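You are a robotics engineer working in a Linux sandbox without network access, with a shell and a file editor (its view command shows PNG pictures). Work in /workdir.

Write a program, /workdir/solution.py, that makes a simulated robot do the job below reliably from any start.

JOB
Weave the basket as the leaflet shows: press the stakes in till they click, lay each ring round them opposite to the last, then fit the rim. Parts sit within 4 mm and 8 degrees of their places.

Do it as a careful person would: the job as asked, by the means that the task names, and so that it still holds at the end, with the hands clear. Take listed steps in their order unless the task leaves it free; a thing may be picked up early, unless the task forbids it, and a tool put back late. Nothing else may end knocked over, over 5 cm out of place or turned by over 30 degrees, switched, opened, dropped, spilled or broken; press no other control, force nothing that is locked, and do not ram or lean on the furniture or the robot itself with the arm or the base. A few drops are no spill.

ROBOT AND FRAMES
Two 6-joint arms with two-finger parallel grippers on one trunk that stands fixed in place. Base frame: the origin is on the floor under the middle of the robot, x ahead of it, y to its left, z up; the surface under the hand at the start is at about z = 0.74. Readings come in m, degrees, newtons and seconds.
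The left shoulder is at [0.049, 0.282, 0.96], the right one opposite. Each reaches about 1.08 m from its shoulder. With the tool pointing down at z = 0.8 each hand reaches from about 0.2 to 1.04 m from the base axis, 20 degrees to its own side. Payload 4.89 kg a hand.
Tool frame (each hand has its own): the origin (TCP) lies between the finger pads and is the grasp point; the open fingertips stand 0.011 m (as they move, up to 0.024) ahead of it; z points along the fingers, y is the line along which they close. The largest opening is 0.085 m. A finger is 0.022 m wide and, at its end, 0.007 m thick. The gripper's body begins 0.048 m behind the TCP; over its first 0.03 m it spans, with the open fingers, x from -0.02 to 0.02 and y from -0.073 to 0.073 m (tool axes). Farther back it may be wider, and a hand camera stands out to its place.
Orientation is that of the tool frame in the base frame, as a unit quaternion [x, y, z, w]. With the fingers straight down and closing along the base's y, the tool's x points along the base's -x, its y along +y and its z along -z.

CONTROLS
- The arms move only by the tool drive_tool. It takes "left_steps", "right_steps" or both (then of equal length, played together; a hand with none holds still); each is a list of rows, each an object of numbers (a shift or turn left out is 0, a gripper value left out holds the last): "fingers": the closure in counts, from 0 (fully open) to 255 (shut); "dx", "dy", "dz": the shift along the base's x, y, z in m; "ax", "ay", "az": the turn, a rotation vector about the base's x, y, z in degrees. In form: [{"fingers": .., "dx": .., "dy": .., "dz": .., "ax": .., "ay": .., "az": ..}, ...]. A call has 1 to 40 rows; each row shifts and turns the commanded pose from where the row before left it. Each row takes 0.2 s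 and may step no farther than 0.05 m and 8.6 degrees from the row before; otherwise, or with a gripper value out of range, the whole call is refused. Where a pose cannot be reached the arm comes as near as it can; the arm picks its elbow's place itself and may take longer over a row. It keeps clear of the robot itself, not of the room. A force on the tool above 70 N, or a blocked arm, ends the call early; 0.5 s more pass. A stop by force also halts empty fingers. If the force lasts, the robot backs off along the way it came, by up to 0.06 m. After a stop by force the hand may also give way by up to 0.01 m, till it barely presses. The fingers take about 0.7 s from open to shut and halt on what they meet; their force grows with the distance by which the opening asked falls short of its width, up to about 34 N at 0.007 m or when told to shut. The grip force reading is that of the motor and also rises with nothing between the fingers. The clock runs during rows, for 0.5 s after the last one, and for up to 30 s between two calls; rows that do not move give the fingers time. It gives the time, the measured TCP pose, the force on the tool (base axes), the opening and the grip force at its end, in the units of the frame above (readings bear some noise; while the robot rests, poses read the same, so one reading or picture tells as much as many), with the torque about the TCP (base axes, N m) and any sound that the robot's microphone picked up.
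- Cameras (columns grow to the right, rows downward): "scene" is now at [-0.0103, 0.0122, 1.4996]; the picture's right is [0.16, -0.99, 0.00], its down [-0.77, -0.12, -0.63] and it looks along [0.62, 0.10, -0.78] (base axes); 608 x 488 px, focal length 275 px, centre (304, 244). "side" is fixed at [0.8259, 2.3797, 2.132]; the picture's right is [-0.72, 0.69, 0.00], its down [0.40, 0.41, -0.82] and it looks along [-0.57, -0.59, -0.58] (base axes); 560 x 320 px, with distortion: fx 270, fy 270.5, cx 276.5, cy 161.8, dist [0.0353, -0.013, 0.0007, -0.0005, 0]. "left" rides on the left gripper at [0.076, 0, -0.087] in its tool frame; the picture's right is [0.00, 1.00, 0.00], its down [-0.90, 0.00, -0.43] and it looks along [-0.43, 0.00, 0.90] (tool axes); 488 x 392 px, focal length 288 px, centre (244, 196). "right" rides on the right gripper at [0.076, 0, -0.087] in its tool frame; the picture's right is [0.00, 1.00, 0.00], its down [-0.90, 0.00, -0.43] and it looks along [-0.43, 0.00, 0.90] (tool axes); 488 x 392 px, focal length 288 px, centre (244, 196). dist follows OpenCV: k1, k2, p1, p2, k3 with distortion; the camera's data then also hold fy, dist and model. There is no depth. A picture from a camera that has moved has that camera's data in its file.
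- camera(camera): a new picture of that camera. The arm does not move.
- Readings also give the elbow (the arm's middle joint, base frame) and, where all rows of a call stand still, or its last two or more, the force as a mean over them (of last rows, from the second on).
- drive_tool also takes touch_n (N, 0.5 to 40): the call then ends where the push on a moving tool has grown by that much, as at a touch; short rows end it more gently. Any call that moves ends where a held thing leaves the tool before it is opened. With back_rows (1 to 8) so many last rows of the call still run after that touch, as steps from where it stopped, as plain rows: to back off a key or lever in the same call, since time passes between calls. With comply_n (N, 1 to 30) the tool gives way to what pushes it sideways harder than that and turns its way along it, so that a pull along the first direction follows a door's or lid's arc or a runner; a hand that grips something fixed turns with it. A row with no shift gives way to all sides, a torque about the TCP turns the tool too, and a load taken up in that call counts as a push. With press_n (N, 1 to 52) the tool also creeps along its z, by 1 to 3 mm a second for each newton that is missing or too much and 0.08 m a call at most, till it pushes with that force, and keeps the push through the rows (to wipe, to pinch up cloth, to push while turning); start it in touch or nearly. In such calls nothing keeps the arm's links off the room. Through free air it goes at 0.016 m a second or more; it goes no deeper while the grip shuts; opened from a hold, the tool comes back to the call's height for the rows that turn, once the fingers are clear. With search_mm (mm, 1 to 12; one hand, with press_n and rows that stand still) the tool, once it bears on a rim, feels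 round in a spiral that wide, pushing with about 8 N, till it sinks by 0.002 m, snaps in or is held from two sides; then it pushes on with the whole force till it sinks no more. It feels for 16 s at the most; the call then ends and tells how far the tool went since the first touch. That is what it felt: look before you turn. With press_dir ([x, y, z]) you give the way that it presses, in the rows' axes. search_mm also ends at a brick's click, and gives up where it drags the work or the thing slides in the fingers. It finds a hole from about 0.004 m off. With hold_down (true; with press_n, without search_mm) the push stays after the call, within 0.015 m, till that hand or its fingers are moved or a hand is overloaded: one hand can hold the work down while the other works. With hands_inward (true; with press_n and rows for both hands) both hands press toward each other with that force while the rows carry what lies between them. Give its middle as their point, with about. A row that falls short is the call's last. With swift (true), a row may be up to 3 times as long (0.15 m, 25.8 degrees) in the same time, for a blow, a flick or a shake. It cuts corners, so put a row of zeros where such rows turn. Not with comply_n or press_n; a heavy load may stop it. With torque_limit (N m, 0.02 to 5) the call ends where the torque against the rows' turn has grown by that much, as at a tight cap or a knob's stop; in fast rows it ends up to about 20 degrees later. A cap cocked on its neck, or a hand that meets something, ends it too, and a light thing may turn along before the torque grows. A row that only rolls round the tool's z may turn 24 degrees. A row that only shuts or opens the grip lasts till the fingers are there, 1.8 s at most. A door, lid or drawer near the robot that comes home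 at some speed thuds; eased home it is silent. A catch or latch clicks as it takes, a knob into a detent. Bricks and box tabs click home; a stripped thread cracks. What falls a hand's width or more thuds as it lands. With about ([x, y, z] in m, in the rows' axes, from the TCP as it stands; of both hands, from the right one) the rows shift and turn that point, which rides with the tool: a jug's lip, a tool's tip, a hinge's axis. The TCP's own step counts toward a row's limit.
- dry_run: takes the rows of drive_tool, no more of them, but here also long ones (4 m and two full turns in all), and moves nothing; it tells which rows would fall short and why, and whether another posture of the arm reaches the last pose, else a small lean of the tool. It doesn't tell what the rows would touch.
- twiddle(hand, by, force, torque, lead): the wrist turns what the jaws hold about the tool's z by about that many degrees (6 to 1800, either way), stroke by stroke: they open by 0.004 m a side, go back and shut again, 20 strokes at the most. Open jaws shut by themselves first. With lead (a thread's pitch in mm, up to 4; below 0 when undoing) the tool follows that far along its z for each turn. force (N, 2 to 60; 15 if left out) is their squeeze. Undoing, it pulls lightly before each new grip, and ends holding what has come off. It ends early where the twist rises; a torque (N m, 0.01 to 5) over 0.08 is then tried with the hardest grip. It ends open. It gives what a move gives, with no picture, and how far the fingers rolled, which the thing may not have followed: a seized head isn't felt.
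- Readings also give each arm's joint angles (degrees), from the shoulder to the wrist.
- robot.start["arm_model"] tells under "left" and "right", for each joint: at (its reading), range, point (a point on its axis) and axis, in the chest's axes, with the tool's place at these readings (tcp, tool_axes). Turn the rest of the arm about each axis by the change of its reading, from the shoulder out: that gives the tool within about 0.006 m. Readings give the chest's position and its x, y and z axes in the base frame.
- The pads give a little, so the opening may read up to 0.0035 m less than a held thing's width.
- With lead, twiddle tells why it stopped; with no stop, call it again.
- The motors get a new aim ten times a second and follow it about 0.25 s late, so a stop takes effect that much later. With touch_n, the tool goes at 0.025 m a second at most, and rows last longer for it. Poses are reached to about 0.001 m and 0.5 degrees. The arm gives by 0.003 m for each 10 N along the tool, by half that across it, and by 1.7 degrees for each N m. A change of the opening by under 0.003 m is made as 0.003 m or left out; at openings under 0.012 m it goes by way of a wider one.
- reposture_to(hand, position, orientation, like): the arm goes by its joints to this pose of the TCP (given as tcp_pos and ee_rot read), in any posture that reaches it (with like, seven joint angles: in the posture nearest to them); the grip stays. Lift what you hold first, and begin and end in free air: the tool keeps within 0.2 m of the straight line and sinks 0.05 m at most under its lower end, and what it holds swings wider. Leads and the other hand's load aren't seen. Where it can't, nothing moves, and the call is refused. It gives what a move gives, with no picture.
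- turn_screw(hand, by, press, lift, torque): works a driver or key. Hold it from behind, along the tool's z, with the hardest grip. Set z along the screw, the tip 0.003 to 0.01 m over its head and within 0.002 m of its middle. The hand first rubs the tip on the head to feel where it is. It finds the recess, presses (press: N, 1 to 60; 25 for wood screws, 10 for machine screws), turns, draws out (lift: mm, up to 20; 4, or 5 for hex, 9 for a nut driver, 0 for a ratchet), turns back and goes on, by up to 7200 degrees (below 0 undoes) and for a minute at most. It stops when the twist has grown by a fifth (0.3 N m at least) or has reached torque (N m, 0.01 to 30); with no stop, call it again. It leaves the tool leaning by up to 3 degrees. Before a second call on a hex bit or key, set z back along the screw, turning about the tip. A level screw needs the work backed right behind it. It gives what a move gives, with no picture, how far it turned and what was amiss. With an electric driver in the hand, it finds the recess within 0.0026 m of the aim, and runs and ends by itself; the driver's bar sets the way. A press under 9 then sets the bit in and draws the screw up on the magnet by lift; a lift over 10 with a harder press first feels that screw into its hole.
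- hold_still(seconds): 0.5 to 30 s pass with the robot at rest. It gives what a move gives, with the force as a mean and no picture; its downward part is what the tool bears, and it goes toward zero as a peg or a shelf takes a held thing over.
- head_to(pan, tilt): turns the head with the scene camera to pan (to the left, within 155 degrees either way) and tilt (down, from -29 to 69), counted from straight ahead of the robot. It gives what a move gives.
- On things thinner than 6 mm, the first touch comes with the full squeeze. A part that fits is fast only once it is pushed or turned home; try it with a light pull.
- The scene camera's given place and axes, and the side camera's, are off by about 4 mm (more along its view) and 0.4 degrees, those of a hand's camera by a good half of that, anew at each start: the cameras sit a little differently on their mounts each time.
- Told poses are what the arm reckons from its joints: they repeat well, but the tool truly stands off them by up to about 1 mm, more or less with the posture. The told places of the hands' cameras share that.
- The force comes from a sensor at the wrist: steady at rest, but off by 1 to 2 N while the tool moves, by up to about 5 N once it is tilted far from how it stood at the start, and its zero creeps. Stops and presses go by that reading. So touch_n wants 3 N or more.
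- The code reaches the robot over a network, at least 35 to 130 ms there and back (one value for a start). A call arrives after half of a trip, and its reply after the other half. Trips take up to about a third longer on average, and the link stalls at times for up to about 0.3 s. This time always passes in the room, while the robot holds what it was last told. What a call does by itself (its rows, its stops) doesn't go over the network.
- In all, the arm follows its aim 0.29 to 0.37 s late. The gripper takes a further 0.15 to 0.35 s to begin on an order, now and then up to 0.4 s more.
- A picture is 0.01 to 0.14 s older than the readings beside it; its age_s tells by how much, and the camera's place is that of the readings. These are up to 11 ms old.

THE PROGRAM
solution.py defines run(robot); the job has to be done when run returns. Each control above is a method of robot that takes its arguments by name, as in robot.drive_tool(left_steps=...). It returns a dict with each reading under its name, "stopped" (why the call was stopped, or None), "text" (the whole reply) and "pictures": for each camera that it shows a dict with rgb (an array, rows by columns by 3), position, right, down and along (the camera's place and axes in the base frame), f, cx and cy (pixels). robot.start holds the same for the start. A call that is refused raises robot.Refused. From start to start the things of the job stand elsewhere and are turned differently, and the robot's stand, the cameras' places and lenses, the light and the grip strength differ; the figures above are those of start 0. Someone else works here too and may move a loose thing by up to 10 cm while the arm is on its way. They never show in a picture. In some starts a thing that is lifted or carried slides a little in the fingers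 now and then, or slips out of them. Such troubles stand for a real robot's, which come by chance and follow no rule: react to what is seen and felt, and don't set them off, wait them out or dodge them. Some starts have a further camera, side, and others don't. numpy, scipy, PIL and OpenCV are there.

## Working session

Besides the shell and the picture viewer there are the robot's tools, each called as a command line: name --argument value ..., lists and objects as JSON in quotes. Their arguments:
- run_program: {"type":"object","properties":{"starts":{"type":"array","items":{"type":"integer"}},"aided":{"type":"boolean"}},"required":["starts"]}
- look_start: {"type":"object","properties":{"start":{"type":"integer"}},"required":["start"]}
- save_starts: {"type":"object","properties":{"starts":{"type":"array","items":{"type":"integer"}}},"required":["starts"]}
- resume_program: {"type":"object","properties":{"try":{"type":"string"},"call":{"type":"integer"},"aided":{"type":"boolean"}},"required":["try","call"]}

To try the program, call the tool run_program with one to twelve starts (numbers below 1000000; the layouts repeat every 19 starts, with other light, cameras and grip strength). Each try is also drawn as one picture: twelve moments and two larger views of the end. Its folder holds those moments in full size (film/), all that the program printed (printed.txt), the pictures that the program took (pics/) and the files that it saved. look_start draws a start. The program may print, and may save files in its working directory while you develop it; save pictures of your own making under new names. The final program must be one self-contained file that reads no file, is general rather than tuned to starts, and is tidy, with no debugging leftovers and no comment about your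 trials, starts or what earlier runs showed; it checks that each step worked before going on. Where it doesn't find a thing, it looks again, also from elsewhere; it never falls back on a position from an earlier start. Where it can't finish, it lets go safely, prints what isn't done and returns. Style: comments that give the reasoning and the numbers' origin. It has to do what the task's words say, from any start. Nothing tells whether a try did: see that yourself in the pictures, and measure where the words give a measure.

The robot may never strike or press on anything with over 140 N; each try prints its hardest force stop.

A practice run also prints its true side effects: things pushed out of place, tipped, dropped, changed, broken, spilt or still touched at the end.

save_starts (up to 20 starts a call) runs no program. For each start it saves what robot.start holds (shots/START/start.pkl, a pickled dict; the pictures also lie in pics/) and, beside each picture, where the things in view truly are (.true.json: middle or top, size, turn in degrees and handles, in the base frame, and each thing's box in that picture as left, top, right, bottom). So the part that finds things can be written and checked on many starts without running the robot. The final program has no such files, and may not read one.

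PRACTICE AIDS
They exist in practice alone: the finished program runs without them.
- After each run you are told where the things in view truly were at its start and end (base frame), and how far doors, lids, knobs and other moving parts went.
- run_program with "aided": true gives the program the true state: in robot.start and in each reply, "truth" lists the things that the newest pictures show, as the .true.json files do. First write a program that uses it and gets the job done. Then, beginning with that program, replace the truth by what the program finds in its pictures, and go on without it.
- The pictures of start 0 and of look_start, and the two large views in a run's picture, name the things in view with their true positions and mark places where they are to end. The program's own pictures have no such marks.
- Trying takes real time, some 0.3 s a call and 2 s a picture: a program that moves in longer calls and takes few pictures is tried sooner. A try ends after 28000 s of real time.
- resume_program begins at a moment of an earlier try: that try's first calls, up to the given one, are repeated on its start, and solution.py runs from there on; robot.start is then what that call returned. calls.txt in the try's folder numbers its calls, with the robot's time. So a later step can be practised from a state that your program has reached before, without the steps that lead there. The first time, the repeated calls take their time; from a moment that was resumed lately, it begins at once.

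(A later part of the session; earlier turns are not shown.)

View /workdir/v/m.png

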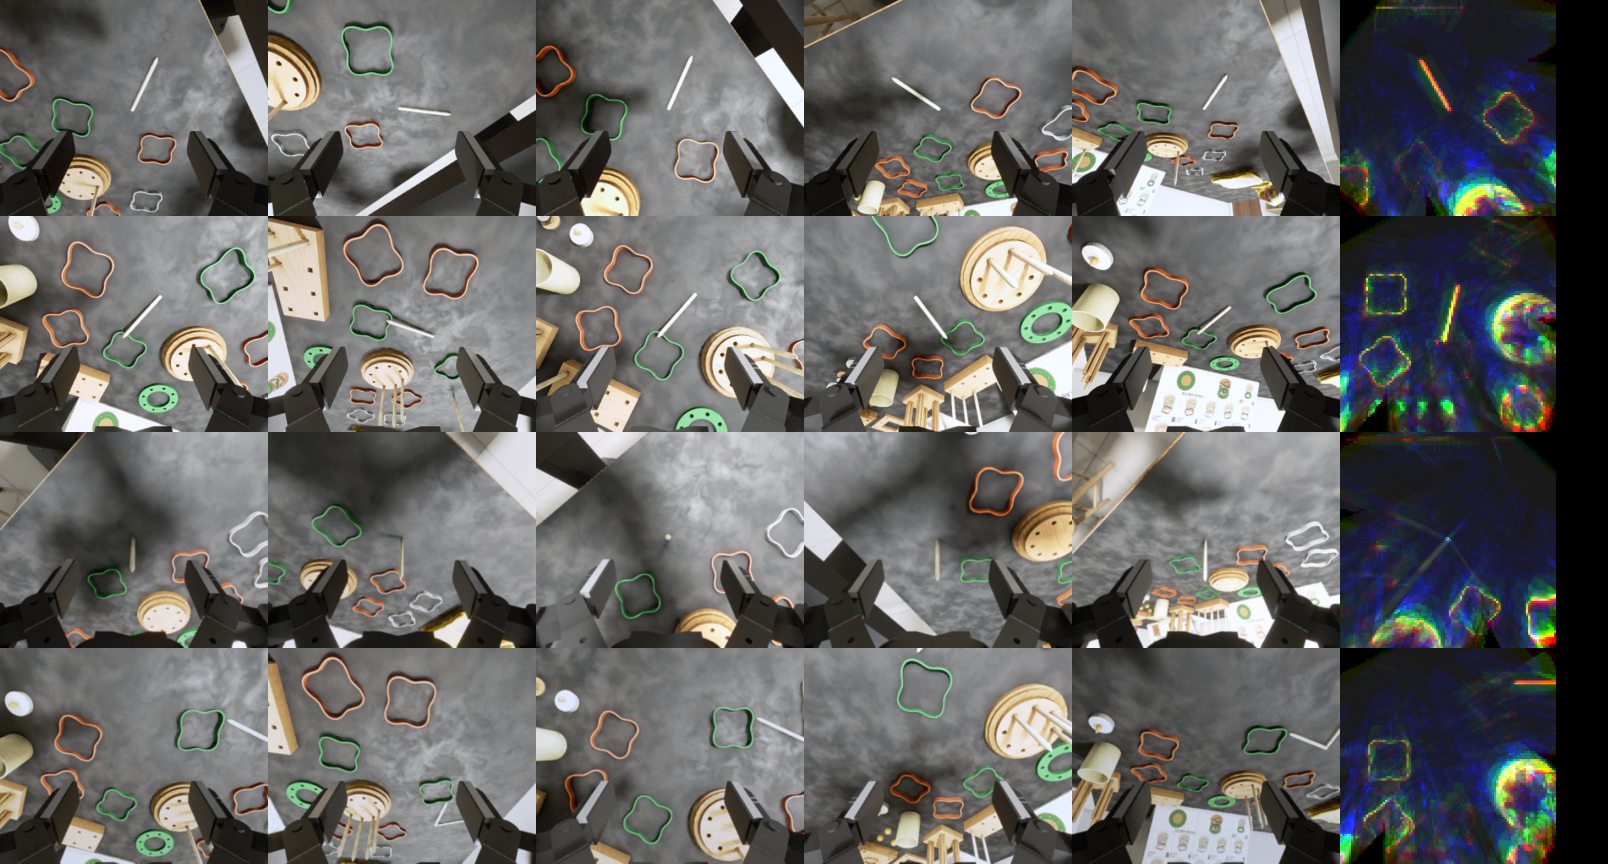

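```bash
cd /workdir && wc -l src/* && cat src/a_head.py src/b_vision.py
```

```text
  130 src/a_head.py
  488 src/b_vision.py
  125 src/c_arm.py
  227 src/d_plan.py
  410 src/e_job.py
 1380 total
"""Weave the basket: press in eight stakes, lay eight wavy rings, fit the rim.

Every part is found by fitting its known outline to the edges in a picture.  The
hand cameras are first calibrated on the holes of the base, because they sit
about 2 mm off their told place and a stake has only about 1 mm to spare.  A held
part is measured again just before it is put down, since it may have slid.
Units are metres and degrees, in the robot's base frame unless said otherwise.
"""
import itertools
from collections import namedtuple

import cv2
import numpy as np
from scipy.ndimage import gaussian_filter, map_coordinates
from scipy.optimize import least_squares
from scipy.spatial import cKDTree
from scipy.spatial.transform import Rotation

# The leaflet's steps 3 to 10, from the bottom up.  Its first ring passes outside
# the stake at the front.
RING_ORDER = ("orange", "orange", "white", "green", "green", "white", "orange", "orange")

# The kit's sizes, measured in rectified close-up pictures.
TABLE_Z = 0.74              # as told; refined from the base's measured height
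BASE_H = 0.028              # top of the base above the table
BASE_R = 0.053
STAND_R = 0.066             # the wider step under the base
CIRCLE_R = 0.040            # the eight holes of base and rim lie on this circle
HOLE_DEPTH = 0.012
STAKE_L, STAKE_R, STAKE_POINT = 0.111, 0.0035, 0.008
RING_WAVE, RING_WALL, RING_H = 0.00625, 0.0024, 0.010   # radius: CIRCLE_R + WAVE cos 4a
RIM_IN, RIM_OUT, RIM_H, RIM_HOLE_R = 0.030, 0.050, 0.008, 0.0042
BLOCK_HALF = (0.036, 0.075)  # the block that the stakes come in
BLOCK_H, BLOCK_FLOOR = 0.026, 0.006
BLOCK_SLOTS = [(x, y) for x in (-0.022, 0.022) for y in (0.06, 0.02, -0.02, -0.06)]

# The robot, from its description and its arm model.
MAX_OPEN = 0.0853
CAMERA_AT = np.array([0.076, 0.0, -0.087])      # tool frame
CAMERA_AXIS = np.array([-0.43, 0.0, 0.903])
FINGERS_DOWN = np.diag([-1.0, 1.0, -1.0])
UP = np.array([0.0, 0.0, 1.0])
REACH = 0.810               # shoulder to wrist; the two links span 0.817
CLEAR_Z = TABLE_Z + 0.19    # the tallest things that a hand passes over stand 0.145 high


class Trouble(Exception):
    """A step cannot be done; the text says which."""


class Slipped(Exception):
    """The held part has left the fingers."""


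# ---------------------------------------------------------------- geometry

def turn(axis, degrees):
    return Rotation.from_euler(axis, degrees, degrees=True).as_matrix()


def heading(degrees):
    """Level unit vector(s) at that angle from the x axis."""
    a = np.radians(degrees)
    return np.stack([np.cos(a), np.sin(a), np.zeros_like(a)], -1)


def bearing(vector):
    return float(np.degrees(np.arctan2(vector[1], vector[0])))


def wrap(angle, period=360.0):
    return (angle + period / 2) % period - period / 2


def unit(v):
    return v / np.maximum(np.linalg.norm(v, axis=-1, keepdims=True), 1e-12)


def level_distance(a, b):
    return np.linalg.norm((np.asarray(a) - b)[..., :2], axis=-1)


def hand_axes(yaw, lean=0.0):
    """Tool axes with the fingers down, then swung by lean toward the direction yaw.

    The camera is on the side facing away from yaw."""
    return turn("z", yaw) @ turn("y", -lean) @ FINGERS_DOWN


class Pose:
    """A place p and axes R; a * b chains two, a(points) maps points out of it."""

    def __init__(self, p=(0.0, 0.0, 0.0), R=np.eye(3)):
        self.p, self.R = np.array(p, float), np.array(R, float)

    def __mul__(self, other):
        return Pose(self(other.p), self.R @ other.R)

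    def __call__(self, points):
        return np.asarray(points) @ self.R.T + self.p

    def inverse(self):
        return Pose(-self.R.T @ self.p, self.R.T)

    def shifted(self, shift):
        return Pose(self.p + shift, self.R)

    def at_height(self, z):
        return Pose([self.p[0], self.p[1], z], self.R)

    def nudged(self, step):
        """Moved in its own axes by three shifts and a rotation vector."""
        return self * Pose(step[:3], Rotation.from_rotvec(step[3:], degrees=True).as_matrix())

    def spun(self, degrees):
        return Pose(self.p, self.R @ turn("z", degrees))

    def angle_to(self, other):
        return float(np.degrees(Rotation.from_matrix(self.R.T @ other.R).magnitude()))

    @property
    def yaw(self):
        """The turn about the vertical, read from the y axis, which is kept about level."""
        return wrap(bearing(self.R[:, 1]) - 90.0)

    @property
    def tilt(self):
        return float(np.degrees(np.arccos(np.clip(self.R[2, 2], -1, 1))))


# ---------------------------------------------------------------- pictures

def fingertip(opening):
    """How far the fingertips stand ahead of the TCP: they swing on 57 mm links."""
    return np.sqrt(0.057 ** 2 - (opening / 2 - 0.005) ** 2) - 0.0325


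def likeness(rgb, colour):
    """A number that is higher on that colour than on the table and on the other parts."""
    r, g, b = rgb[..., 0], rgb[..., 1], rgb[..., 2]
    if colour == "green":
        return 2.5 * np.maximum(g - np.maximum(r, b), 0)
    if colour == "orange":
        return np.maximum(1.7 * r - 1.2 * g - 0.3 * b, 0.2 * g)
    if colour == "wood":
        return 1.3 * r - 0.7 * b
    return np.minimum(r, g) - 1.5 * np.abs(r - g)       # white, and the stakes' cream


class View:
    """A picture with its camera's pose; tool and opening tell what the fingers hide."""

    def __init__(self, picture, mount=np.zeros(6), tool=None, opening=MAX_OPEN):
        axes = np.column_stack([picture[k] for k in ("right", "down", "along")])
        self.told = Pose(picture["position"], Rotation.from_matrix(axes).as_matrix())
        self.camera = self.told.nudged(mount)
        self.f = picture["f"]
        self.centre = np.array([picture["cx"], picture["cy"]]) - 0.5
        self.tool, self.opening = tool, opening
        rgb = cv2.GaussianBlur(np.asarray(picture["rgb"], np.float32), (0, 0), 0.6)
        # Most of any picture is grey table or white wall, which gives the colour cast.
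        some = rgb[::4, ::4].reshape(-1, 3) + 1.0
        tint = some / some.mean(1, keepdims=True)
        grey = (np.ptp(tint, axis=1) < 0.35) & (some.min(1) > 30) & (some.max(1) < 240)
        self.rgb = rgb / np.median(tint[grey], 0) if grey.any() else rgb

    def project(self, points):
        local = (points - self.camera.p) @ self.camera.R
        return self.centre + self.f * local[..., :2] / np.maximum(local[..., 2:], 1e-3)

    def pixel_size(self, points):
        return np.maximum((points - self.camera.p) @ self.camera.R[:, 2], 1e-3) / self.f

    def sample(self, picture, points):
        """The values that a map of this picture has where the points appear."""
        at = np.clip(self.project(points), -1e4, 1e4).astype(np.float32).reshape(-1, 2)
        grid = np.resize(at, (len(at) // 1024 + 1, 1024, 2))
        found = cv2.remap(picture, grid, None, cv2.INTER_LINEAR, borderMode=cv2.BORDER_REPLICATE)
        depth = picture.shape[2:]
        return found.reshape((-1,) + depth)[:len(at)].reshape(points.shape[:-1] + depth)

    def colours(self, points):
        return self.sample(self.rgb, points)

    def shows(self, points):
        """Which points lie in the picture and not behind the hand's own fingers."""
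        at = self.project(points)
        seen = ((at > 3) & (at < np.array(self.rgb.shape[1::-1]) - 4)).all(-1)
        if self.tool is None:
            return seen
        ray = self.tool.inverse()(points) - CAMERA_AT
        for x in (0.013, 0.0, -0.012):      # front, middle and back of the fingers
            share = (x - CAMERA_AT[0]) / np.minimum(ray[..., 0], -1e-6)
            out = np.abs(share * ray[..., 1]) - self.opening / 2
            back = fingertip(self.opening) - CAMERA_AT[2] - share * ray[..., 2]
            seen &= ~((share < 1) & (back > -0.003) & ((out > -0.001) | (back > 0.06))
                      & (out < 0.016 + 1.2 * np.maximum(back - 0.025, 0)))
        return seen

    def plan(self, middle, half, cell):
        """A square of the level plane through middle: its points, colours and which show."""
        steps = np.arange(-round(half / cell), round(half / cell) + 1) * cell
        points = np.stack(np.meshgrid(steps, steps, [0.0], indexing="ij"), -1)[:, :, 0] + middle
        return points, self.colours(points), self.shows(points)


# ------------------------------------------------------------------ shapes

def loop(radius, count, middle=(0.0, 0.0, 0.0)):
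    """A closed curve with the material on its left; a hole is such a loop reversed."""
    return np.reshape(radius, (-1, 1)) * heading(np.arange(count) * 360.0 / count) + middle


def outward_of(curve):
    return unit(np.cross(np.roll(curve, -1, 0) - np.roll(curve, 1, 0), UP))


class Flat:
    """A part with upright walls.  Its origin is the middle of its top face."""

    def __init__(self, name, colour, period, height, walls, holes=()):
        self.name, self.colour, self.period, self.height = name, colour, period, height
        self.curves = list(walls) + list(holes)
        self.top = np.vstack(self.curves)
        self.out = np.vstack([outward_of(c) for c in self.curves])
        self.walled = np.arange(len(self.top)) < sum(len(w) for w in walls)
        self.face = (self.top - 0.0012 * self.out)[self.walled]
        self.body = np.vstack([self.top[self.walled] - depth * UP
                               for depth in np.linspace(0, height, 2 + int(height / 0.012))])

    def outline(self, eye):
        """Edge points as seen from eye, their normals across the sight line, their weights.

        Where a wall faces the eye its foot is the silhouette, and its top edge only a
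        crease in one colour, which counts for little."""
        facing = ((eye - self.top) * self.out).sum(1) > 0
        foot = facing & self.walled
        points = np.vstack([self.top, self.top[foot] - self.height * UP])
        along = np.cross(UP, np.vstack([self.out, self.out[foot]]))
        weights = np.r_[np.where(foot, 0.0, 1.0), np.full(foot.sum(), 0.6)]
        keep = weights > 0
        return points[keep], unit(np.cross(along, eye - points))[keep], weights[keep]

    def righted(self, pose):
        """The same pose, told with the upper face as the top."""
        return pose if pose.R[2, 2] >= 0 else pose.nudged([0, 0, -self.height, 180, 0, 0])

    def lying(self, middle, yaw):
        """The pose of the part when it lies flat on the table point middle."""
        return Pose(middle + self.height * UP, turn("z", yaw))

    def template(self, yaw, cell):
        half = int((np.linalg.norm(self.top, axis=1).max() + 0.008) / cell)
        picture = np.zeros((2 * half + 1,) * 2, np.uint8)
        curves = [np.int32(16 * ((c @ turn("z", yaw).T)[:, 1::-1] / cell + half))
                  for c in self.curves]
        return np.float32(cv2.fillPoly(picture, curves, 255, cv2.LINE_AA, 4))


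class Rod:
    """A stake.  Its origin is its chamfered foot, and z runs to its point."""

    name, colour = "stake", "cream"
    period = 15.0       # it is round, so this is only the step in which grasps are tried

    def __init__(self):
        profile = ((0.0, 0.0023), (0.0022, STAKE_R), (STAKE_L - STAKE_POINT, STAKE_R),
                   (STAKE_L, 0.0007))
        self.skin = np.vstack([loop(r, 16, z * UP) for z, r in profile])
        self.face = np.outer(np.linspace(0.004, STAKE_L - STAKE_POINT, 20), UP)
        self.body = np.vstack([loop(STAKE_R, 4, z * UP) for z in np.linspace(0, STAKE_L, 19)])

    def outline(self, eye):
        """The convex hull of the skin; its short sides give the two ends their weight."""
        ahead = unit(STAKE_L / 2 * UP - eye)
        side = unit(np.cross(ahead, UP + 1e-6))
        rays = self.skin - eye
        flat = np.c_[rays @ side, rays @ np.cross(ahead, side)] / (rays @ ahead)[:, None]
        hull = self.skin[cv2.convexHull(np.float32(1000 * flat), returnPoints=False).ravel()]
        edges = np.roll(hull, -1, 0) - hull
        pieces = np.ceil(np.linalg.norm(edges, axis=1) / 0.003).astype(int)
        shares = np.concatenate([(np.arange(n) + 0.5) / n for n in pieces])
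        along = np.repeat(edges, pieces, 0)
        points = np.repeat(hull, pieces, 0) + shares[:, None] * along
        return points, unit(np.cross(along, points - eye)), np.ones(len(points))

    def righted(self, pose):
        """The same pose, told with a level y axis."""
        return Pose(pose.p, turn("z", bearing(pose.R[:, 2])) @ turn("y", pose.tilt))

    def lying(self, middle, yaw):
        """The pose of the stake when it lies on the table point middle, pointing to yaw."""
        foot = middle + STAKE_R * UP - STAKE_L / 2 * heading(yaw)
        return Pose(foot, turn("z", yaw) @ turn("y", 90.0))


def wavy_ring(colour):
    middle = loop(CIRCLE_R + RING_WAVE * np.cos(np.arange(96) * np.pi / 12), 96)
    half = RING_WALL / 2 * outward_of(middle)
    return Flat(colour + " ring", colour, 90.0, RING_H, [middle + half, (middle - half)[::-1]])


def rectangle(half_x, half_y):
    corners = np.array([[1, -1, 0], [1, 1, 0], [-1, 1, 0], [-1, -1, 0]]) * [half_x, half_y, 0]
    return np.vstack([np.linspace(a, b, 24, endpoint=False)
                      for a, b in zip(corners, np.roll(corners, -1, 0))])


HOLES = loop(CIRCLE_R, 8)
# A base hole shows as a dark spot a little inside its chamfer.
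BASE = Flat("base", "wood", 45.0, HOLE_DEPTH, [loop(BASE_R, 64)],
            [loop(0.0039, 16, h - 0.0008 * UP)[::-1] for h in HOLES])
RIM = Flat("rim", "green", 45.0, RIM_H, [loop(RIM_OUT, 72), loop(RIM_IN, 48)[::-1]],
           [loop(RIM_HOLE_R, 16, h)[::-1] for h in HOLES])
BLOCK = Flat("block", "wood", 180.0, BLOCK_H, [rectangle(*BLOCK_HALF)])
RINGS = {colour: wavy_ring(colour) for colour in RING_ORDER}
STAKE = Rod()


# ----------------------------------------------------------------- fitting

def find_edges(shape, pose, view, reach):
    """Search reach pixels to both sides of the shape's outline for the picture's edges.

    Gives the outline's points and normals, how far off each edge lies, how far it
    is to be trusted (0 to 1) and the size of a pixel there."""
    points, normals, weights = shape.outline(pose.inverse()(view.camera.p))
    points, normals = pose(points), normals @ pose.R.T
    seen = view.shows(points)
    points, normals, weights = points[seen], normals[seen], weights[seen]
    pixel = view.pixel_size(points)
    steps = np.arange(-np.ceil(2 * reach) - 2, np.ceil(2 * reach) + 3) / 2
    rgb = view.colours(points[:, None] + (pixel[:, None] * steps)[..., None] * normals[:, None])
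    change = np.linalg.norm(rgb[:, 2:] - rgb[:, :-2], axis=2) / (rgb.mean((1, 2))[:, None] + 40)
    # An edge at which the part's colour ends is preferred: that keeps apart the two
    # sides of a thin wall.
    like = likeness(rgb, shape.colour)
    merit = change * np.where(like[:, 2:] < like[:, :-2], 1.0, 0.25)
    before, here, after = change[:, :-2], change[:, 1:-1], change[:, 2:]
    merit = merit[:, 1:-1] * ((here >= before) & (here >= after))
    best = np.arange(len(points)), (merit * np.exp(-(steps[2:-2] / reach) ** 2)).argmax(1)
    between = (after - before)[best] / np.maximum(4 * (2 * here - before - after)[best], 1e-6)
    offsets = (steps[2:-2][best[1]] + np.clip(between, -0.25, 0.25)) * pixel
    # Grain and mottling change the colour by a few hundredths a pixel, edges by more.
    trust = np.clip((merit[best] - 0.03) / 0.08, 0, 1)
    return points, normals, offsets, trust, weights, pixel


def sensitivity(frame, points, normals):
    """How far the points move along their normals for each number of frame.nudged."""
    points, normals = frame.inverse()(points), normals @ frame.R
    return np.c_[normals, np.radians(np.cross(points, normals))]


def agreement(shape, pose, views):
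    """The share of the visible outline that has an edge within about a pixel."""
    hits, count = 0.0, 0.0
    for view in views:
        _, _, offsets, trust, weights, pixel = find_edges(shape, pose, view, 2.5)
        hits += (weights * trust * np.exp(-0.5 * (offsets / pixel / 1.2) ** 2)).sum()
        count += weights.sum()
    return hits / max(count, 40.0)


def fit(shape, views, guess, spread, reach=0.004, frame=None, start=np.zeros(6)):
    """The pose near guess whose outline lies on the pictures' edges, and its agreement.

    spread tells how far (three shifts, three turns, in the axes of frame) the part may
    be from the guess, and reach how far off its edges are sought at first."""
    frame = frame or guess
    within, spread, step = frame.inverse() * guess, np.asarray(spread, float), np.array(start)
    for share in (1.0, 0.7, 0.5, 0.3, 0.0, 0.0):
        moved = frame.nudged(step)
        rows, wanted = [np.diag(1 / spread)], [-step / spread]
        for view in views:
            pixels = max(2.5, share * reach / view.pixel_size(guess.p))
            points, normals, offsets, trust, weights, pixel = find_edges(
                shape, moved * within, view, pixels)
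            slopes = sensitivity(moved, points, normals)
            weights = np.sqrt(weights * trust / (1 + (3 * offsets / pixel / pixels) ** 2)) / pixel
            rows.append(slopes * weights[:, None])
            wanted.append(offsets * weights)
        step = step + np.linalg.lstsq(np.vstack(rows), np.concatenate(wanted), rcond=None)[0]
    pose = frame.nudged(step) * within
    return pose, agreement(shape, pose, views)


def calibrate(views, base):
    """The camera's mounting error and the base's pose that suit all views together.

    A mounting error turns with the hand while the base stays put, so views from
    different sides tell the two apart."""
    poses = [fit(BASE, [view], base, (0.01, 0.01, 0.005, 0.3, 0.3, 3.0), 0.006)[0] for view in views]
    sightings = []
    for view, pose in zip(views, poses):
        points, normals, offsets, trust, weights, pixel = find_edges(BASE, pose, view, 2.5)
        found = view.camera.inverse()(points + offsets[:, None] * normals)
        sightings.append((view, pose.inverse()(points), found,
                          normals @ view.camera.R * (trust * weights / pixel)[:, None]))

    def errors(x):
        rows = [x / ((0.003,) * 3 + (0.3,) * 3 + (0.02, 0.02, 0.02, 0.05, 0.05, 10.0))]
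        for view, points, found, normals in sightings:
            seen = view.told.nudged(x[:6]).inverse() * base.nudged(x[6:])
            rows.append(((seen(points) - found) * normals).sum(1))
        return np.concatenate(rows)

    x = least_squares(errors, np.zeros(12), loss="soft_l1", f_scale=0.5, x_scale="jac").x
    for view in views:
        view.camera = view.told.nudged(x[:6])
    base = base.nudged(x[6:])
    return x[:6], Pose(base.p, turn("z", base.yaw))


LYING = (0.01, 0.01, 1e-6, 0.001, 0.001, 20.0)      # spread of a part that lies flat
ANYHOW = (0.01, 0.01, 0.01, 15.0, 15.0, 20.0)


def has_its_colour(shape, pose, views):
    """Whether the part's face is green, pale or orange-brown, as it should be."""
    face = pose(shape.face)
    seen = np.vstack([view.colours(face)[view.shows(face)] for view in views])
    if len(seen) < 8:
        return False
    r, g, b = np.median(seen / (seen.mean(1, keepdims=True) + 5), 0)
    return {"green": g - max(r, b) > 0.06,
            "orange": r - g > 0.08 and r - b > 0.15,
            "white": abs(r - g) < 0.08 and abs(r - b) < 0.2,
            "cream": -0.05 < r - g < 0.16 and -0.03 < r - b < 0.55,
            "wood": r > g - 0.05}[shape.colour]


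def sharpened(picture, fine, coarse):
    return cv2.GaussianBlur(picture, (0, 0), fine) - cv2.GaussianBlur(picture, (0, 0), coarse)


def spot(shape, view, middle, half, count, cell=0.002):
    """The best matches of a level shape whose top is at middle's height, with their scores.

    A score is the correlation with the shape's plan times the agreement of its edges."""
    points, rgb, shown = view.plan(middle, half, cell)
    like = sharpened(likeness(rgb, shape.colour), 0.7, 5.0) * shown
    like = np.float32(np.tanh(like / 30))       # so that a part in shadow counts as much
    scores, yaws = np.full(like.shape, -1.0), np.zeros(like.shape)
    for yaw in np.arange(0.0, shape.period, 7.5):
        template = np.tanh(sharpened(shape.template(yaw, cell), 1.0, 5.0) / 30)
        energy = cv2.boxFilter(like ** 2, -1, template.shape) + 0.01
        score = cv2.filter2D(like, -1, template) / np.sqrt(
            energy * template.size * (template ** 2).sum())
        yaws[score > scores] = yaw
        scores = np.maximum(scores, score)
    matches = []
    for _ in range(count):
        at = np.unravel_index(scores.argmax(), scores.shape)
        pose = Pose(points[at], turn("z", wrap(yaws[at], shape.period)))
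        for reach in (2.5 * cell, 0.002):
            pose, quality = fit(shape, [view], pose, LYING, reach)
        if has_its_colour(shape, pose, [view]):
            matches.append((pose, scores[at] * quality))
        scores[level_distance(points, points[at]) < 0.03] = -1.0
    return sorted(matches, key=lambda match: -match[1])


def base_by_holes(view, guess):
    """The base within 4 cm of guess, found by its eight dark holes, and its agreement.

    From close by its outline alone misleads, for the step under it shows more clearly."""
    points, rgb, _ = view.plan(guess.p, 0.08, 0.001)
    dark = np.sqrt(cv2.morphologyEx(rgb.mean(2), cv2.MORPH_BLACKHAT, np.ones((11, 11))))
    yaws = np.arange(-20.0, 23.0, 2.5)
    scores = np.array([
        sum(np.roll(dark, step, (0, 1))
            for step in np.int32(np.round(-1000 * HOLES @ turn("z", yaw)[:2].T)))
        for yaw in yaws])[:, 40:-40, 40:-40]
    best, *at = np.unravel_index(scores.argmax(), scores.shape)
    return fit(BASE, [view], Pose(points[at[0] + 40, at[1] + 40], turn("z", yaws[best])), LYING)


def stakes_in(block):
    return [block * Pose([x, y, BLOCK_FLOOR - BLOCK_H]) for x, y in BLOCK_SLOTS]


def held_flat(shape, view, guess, pinch):
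    """The pose of a ring or rim that may have swivelled between the pads, or None."""
    for pitches in ((0, 6, -6), range(-36, 37, 6)):
        pose, quality = max((fit(shape, [view], guess, (0.002, 0.0005, 0.002, 0.5, 6.0, 2.0), 0.003,
                                 pinch, [0, 0, 0, 0, pitch, 0]) for pitch in pitches),
                            key=lambda found: found[1])
        if quality > 0.55:
            return pose
    return None


def held_stake(views, held, pinch):
    """The pose in the tool frame of a stake that may have swivelled about pinch, or None.

    Flat pads leave it no sideways play, so it only looks longer or shorter.  Its end is
    the edge that keeps its place in pictures from several heights."""
    eye = views[0].tool.inverse()(views[0].camera.p)
    side, foot = pinch.R[:, 1], held(STAKE.skin[:32])
    onward = unit(np.cross(side, held.p - eye))
    end = foot[(foot @ onward).argmax()]
    steps = np.arange(-60, 61) * views[0].pixel_size(views[0].tool(end)) / 2
    line = end + steps[:, None] * onward
    change = np.ones(len(steps))
    for view in views:
        rgb = np.mean([view.colours(view.tool(line + y * side)) for y in (-0.001, 0, 0.001)], 0)
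        change *= 0.01 + 2 * np.linalg.norm(np.gradient(rgb, axis=0), axis=1) / (rgb.mean() + 40)
    change **= 1 / len(views)
    best = 2 + (change / (1 + (steps / 0.012) ** 2))[2:-2].argmax()
    if change[best] < 0.04:
        return None
    seen = np.average(line[best - 2:best + 3], 0, change[best - 2:best + 3] ** 4)
    across, end = unit(np.cross(side, seen - eye)), held.inverse()(end)
    for _ in range(3):
        slope = sensitivity(pinch, held([end]), across[None])[0, 4]
        pitch = np.clip((seen - held(end)) @ across / slope, -8, 8)
        held = pinch.nudged([0, 0, 0, 0, pitch, 0]) * pinch.inverse() * held
    return held


def refine(shape, views, guess):
    """Fit a part that may lie anyhow; of a stake, also tell the point from the foot."""
    guess = fit(shape, views, guess, ANYHOW, 0.007)[0]
    guesses = [guess]
    if shape is STAKE:
        guesses = [pose.nudged([0, 0, slide, 0, 0, 0]) for slide in (-0.012, -0.006, 0, 0.006, 0.012)
                   for pose in (guess, guess.nudged([0, 0, STAKE_L, 180, 0, 0]))]
    return max((fit(shape, views, pose, ANYHOW) for pose in guesses), key=lambda found: found[1])


def votes(shape, views, points):
    """For each point in space, how far all views show a streak of the part's colour there."""
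    total, count = np.zeros(points.shape[:-1]), np.zeros(points.shape[:-1])
    for view in views:
        like = likeness(view.rgb, shape.colour)
        wide = 35 if shape is RIM else 15       # pixels: more than the part spans from 0.3 m
        streaks = cv2.morphologyEx(like, cv2.MORPH_TOPHAT,
                                   cv2.getStructuringElement(cv2.MORPH_ELLIPSE, (wide, wide)))
        # The table's mottling stands out by up to a tenth.
        streaks = np.clip(5 * (streaks / (np.abs(like) + 40) - 0.08), 0, 0.9)
        shown = view.shows(points)
        total += shown * np.log(0.1 + view.sample(streaks, points))
        count += shown
    return np.exp(total / np.maximum(count, 1)) * (count >= 3)


def hunt(shape, views, middle, known, clutter):
    """Seek a fallen part in any pose above the table point middle, by several views.

    Random poses through the best-voted points are thinned out and shaken in turn, and
    the last few fitted to the edges.  The known points and the clutter are left out."""
    cell, random = 0.004, np.random.default_rng(0)
    corner, size = middle - [0.2, 0.2, 0.0], np.array([101, 101, 38])
    points = corner + cell * np.moveaxis(np.indices(size), 0, -1)
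    volume = np.maximum(votes(shape, views, points) - 0.1, 0)
    volume *= np.isinf(cKDTree(known).query(points, distance_upper_bound=0.0045)[0])
    volume *= cKDTree(clutter[:, :2]).query(points[:, :, :1, :2])[0] > 0.008
    volume[[0, -1]] = volume[:, [0, -1]] = volume[:, :, [0, -1]] = 0
    chance = volume.ravel() ** 6 + 1e-12
    count = 30000
    face = shape.face[::max(1, len(shape.face) // 25)]
    centre = shape.face.mean(0)
    # Most things come to rest nearly flat; a few lean steeply.
    slope = random.normal(0, 1, count) * random.choice([3.0, 15.0, 45.0], count)
    slope = np.clip(slope, -85, 85) + (90.0 if shape is STAKE else 0.0)
    spins = random.uniform(0, 360, (2, count))
    axes = Rotation.from_euler("zyz", np.c_[spins[0], slope, spins[1]], degrees=True).as_matrix()
    places = (points.reshape(-1, 3)[random.choice(chance.size, count, p=chance / chance.sum())]
              - np.einsum("nij,nj->ni", axes, random.choice(face - centre, count)))
    for blur in (1.5, 1.2, 0.9, 0.6, 0.5):
        at = (places[:, None] + (face - centre) @ axes.transpose(0, 2, 1) - corner) / cell
        scores = np.sqrt(map_coordinates(gaussian_filter(volume ** 2, blur), at.T, order=1)).mean(0)
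        order = np.argsort(-scores)
        # At most five from each 2 cm cube, so that one false lead cannot crowd out the rest.
        taken, best = {}, []
        for i in order[:4000]:
            cube = tuple(np.int32(places[i] // 0.02))
            taken[cube] = taken.get(cube, 0) + 1
            if taken[cube] <= 5 and len(best) < 200:
                best.append(i)
        leads = [Pose(places[i] - axes[i] @ centre, axes[i]) for i in best]
        shake = random.normal(0, blur, (len(best), 40, 6)) * (np.arange(40) > 0)[:, None]
        shake, best = shake.reshape(-1, 6), np.repeat(best, 40)
        places = places[best] + 0.002 * shake[:, :3]
        axes = Rotation.from_rotvec(3 * shake[:, 3:], degrees=True).as_matrix() @ axes[best]
    found = []
    while leads and len(found) < 8:
        found.append(refine(shape, views, leads[0]))
        tried = cKDTree(leads[0](shape.face))
        leads = [pose for pose in leads if tried.query(pose(face))[0].mean() > 0.004]
    return sorted((f for f in found if has_its_colour(shape, f[0], views)), key=lambda f: -f[1])


def not_table(view):
    """A mask of what is too coloured or too bright to be the grey table."""
    top, low = view.rgb.max(2), view.rgb.min(2)
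    mask = (top - low > 0.16 * top + 6) | (low > min(2.2 * np.percentile(top, 35), 180))
    mask = cv2.dilate(np.uint8(mask), np.ones((5, 5)))
    # A small grey patch enclosed by a thing, like the mouth of a cup, belongs to it.
    _, patches, sizes, _ = cv2.connectedComponentsWithStats(1 - mask)
    return np.float32((mask > 0) | (sizes[patches, cv2.CC_STAT_AREA] < 2500))


def clutter_in(views, middle):
    """Points inside whatever stands on the table around the table point middle.

    Each column rises until some view sees through it to the bare table."""
    steps = np.arange(-0.55, 0.55, 0.008)
    points = middle + np.stack(np.meshgrid(steps[35:-20], steps, np.arange(0, 0.3, 0.012)), -1)
    seen, solid = np.zeros(points.shape[:-1]), np.ones(points.shape[:-1], bool)
    for view in views:
        shown = view.shows(points)
        seen += shown
        solid &= ~shown | (view.sample(not_table(view), points) > 0.5)
    return points[np.logical_and.accumulate(solid, 2) & (seen[:, :, :1] >= 2)]
```

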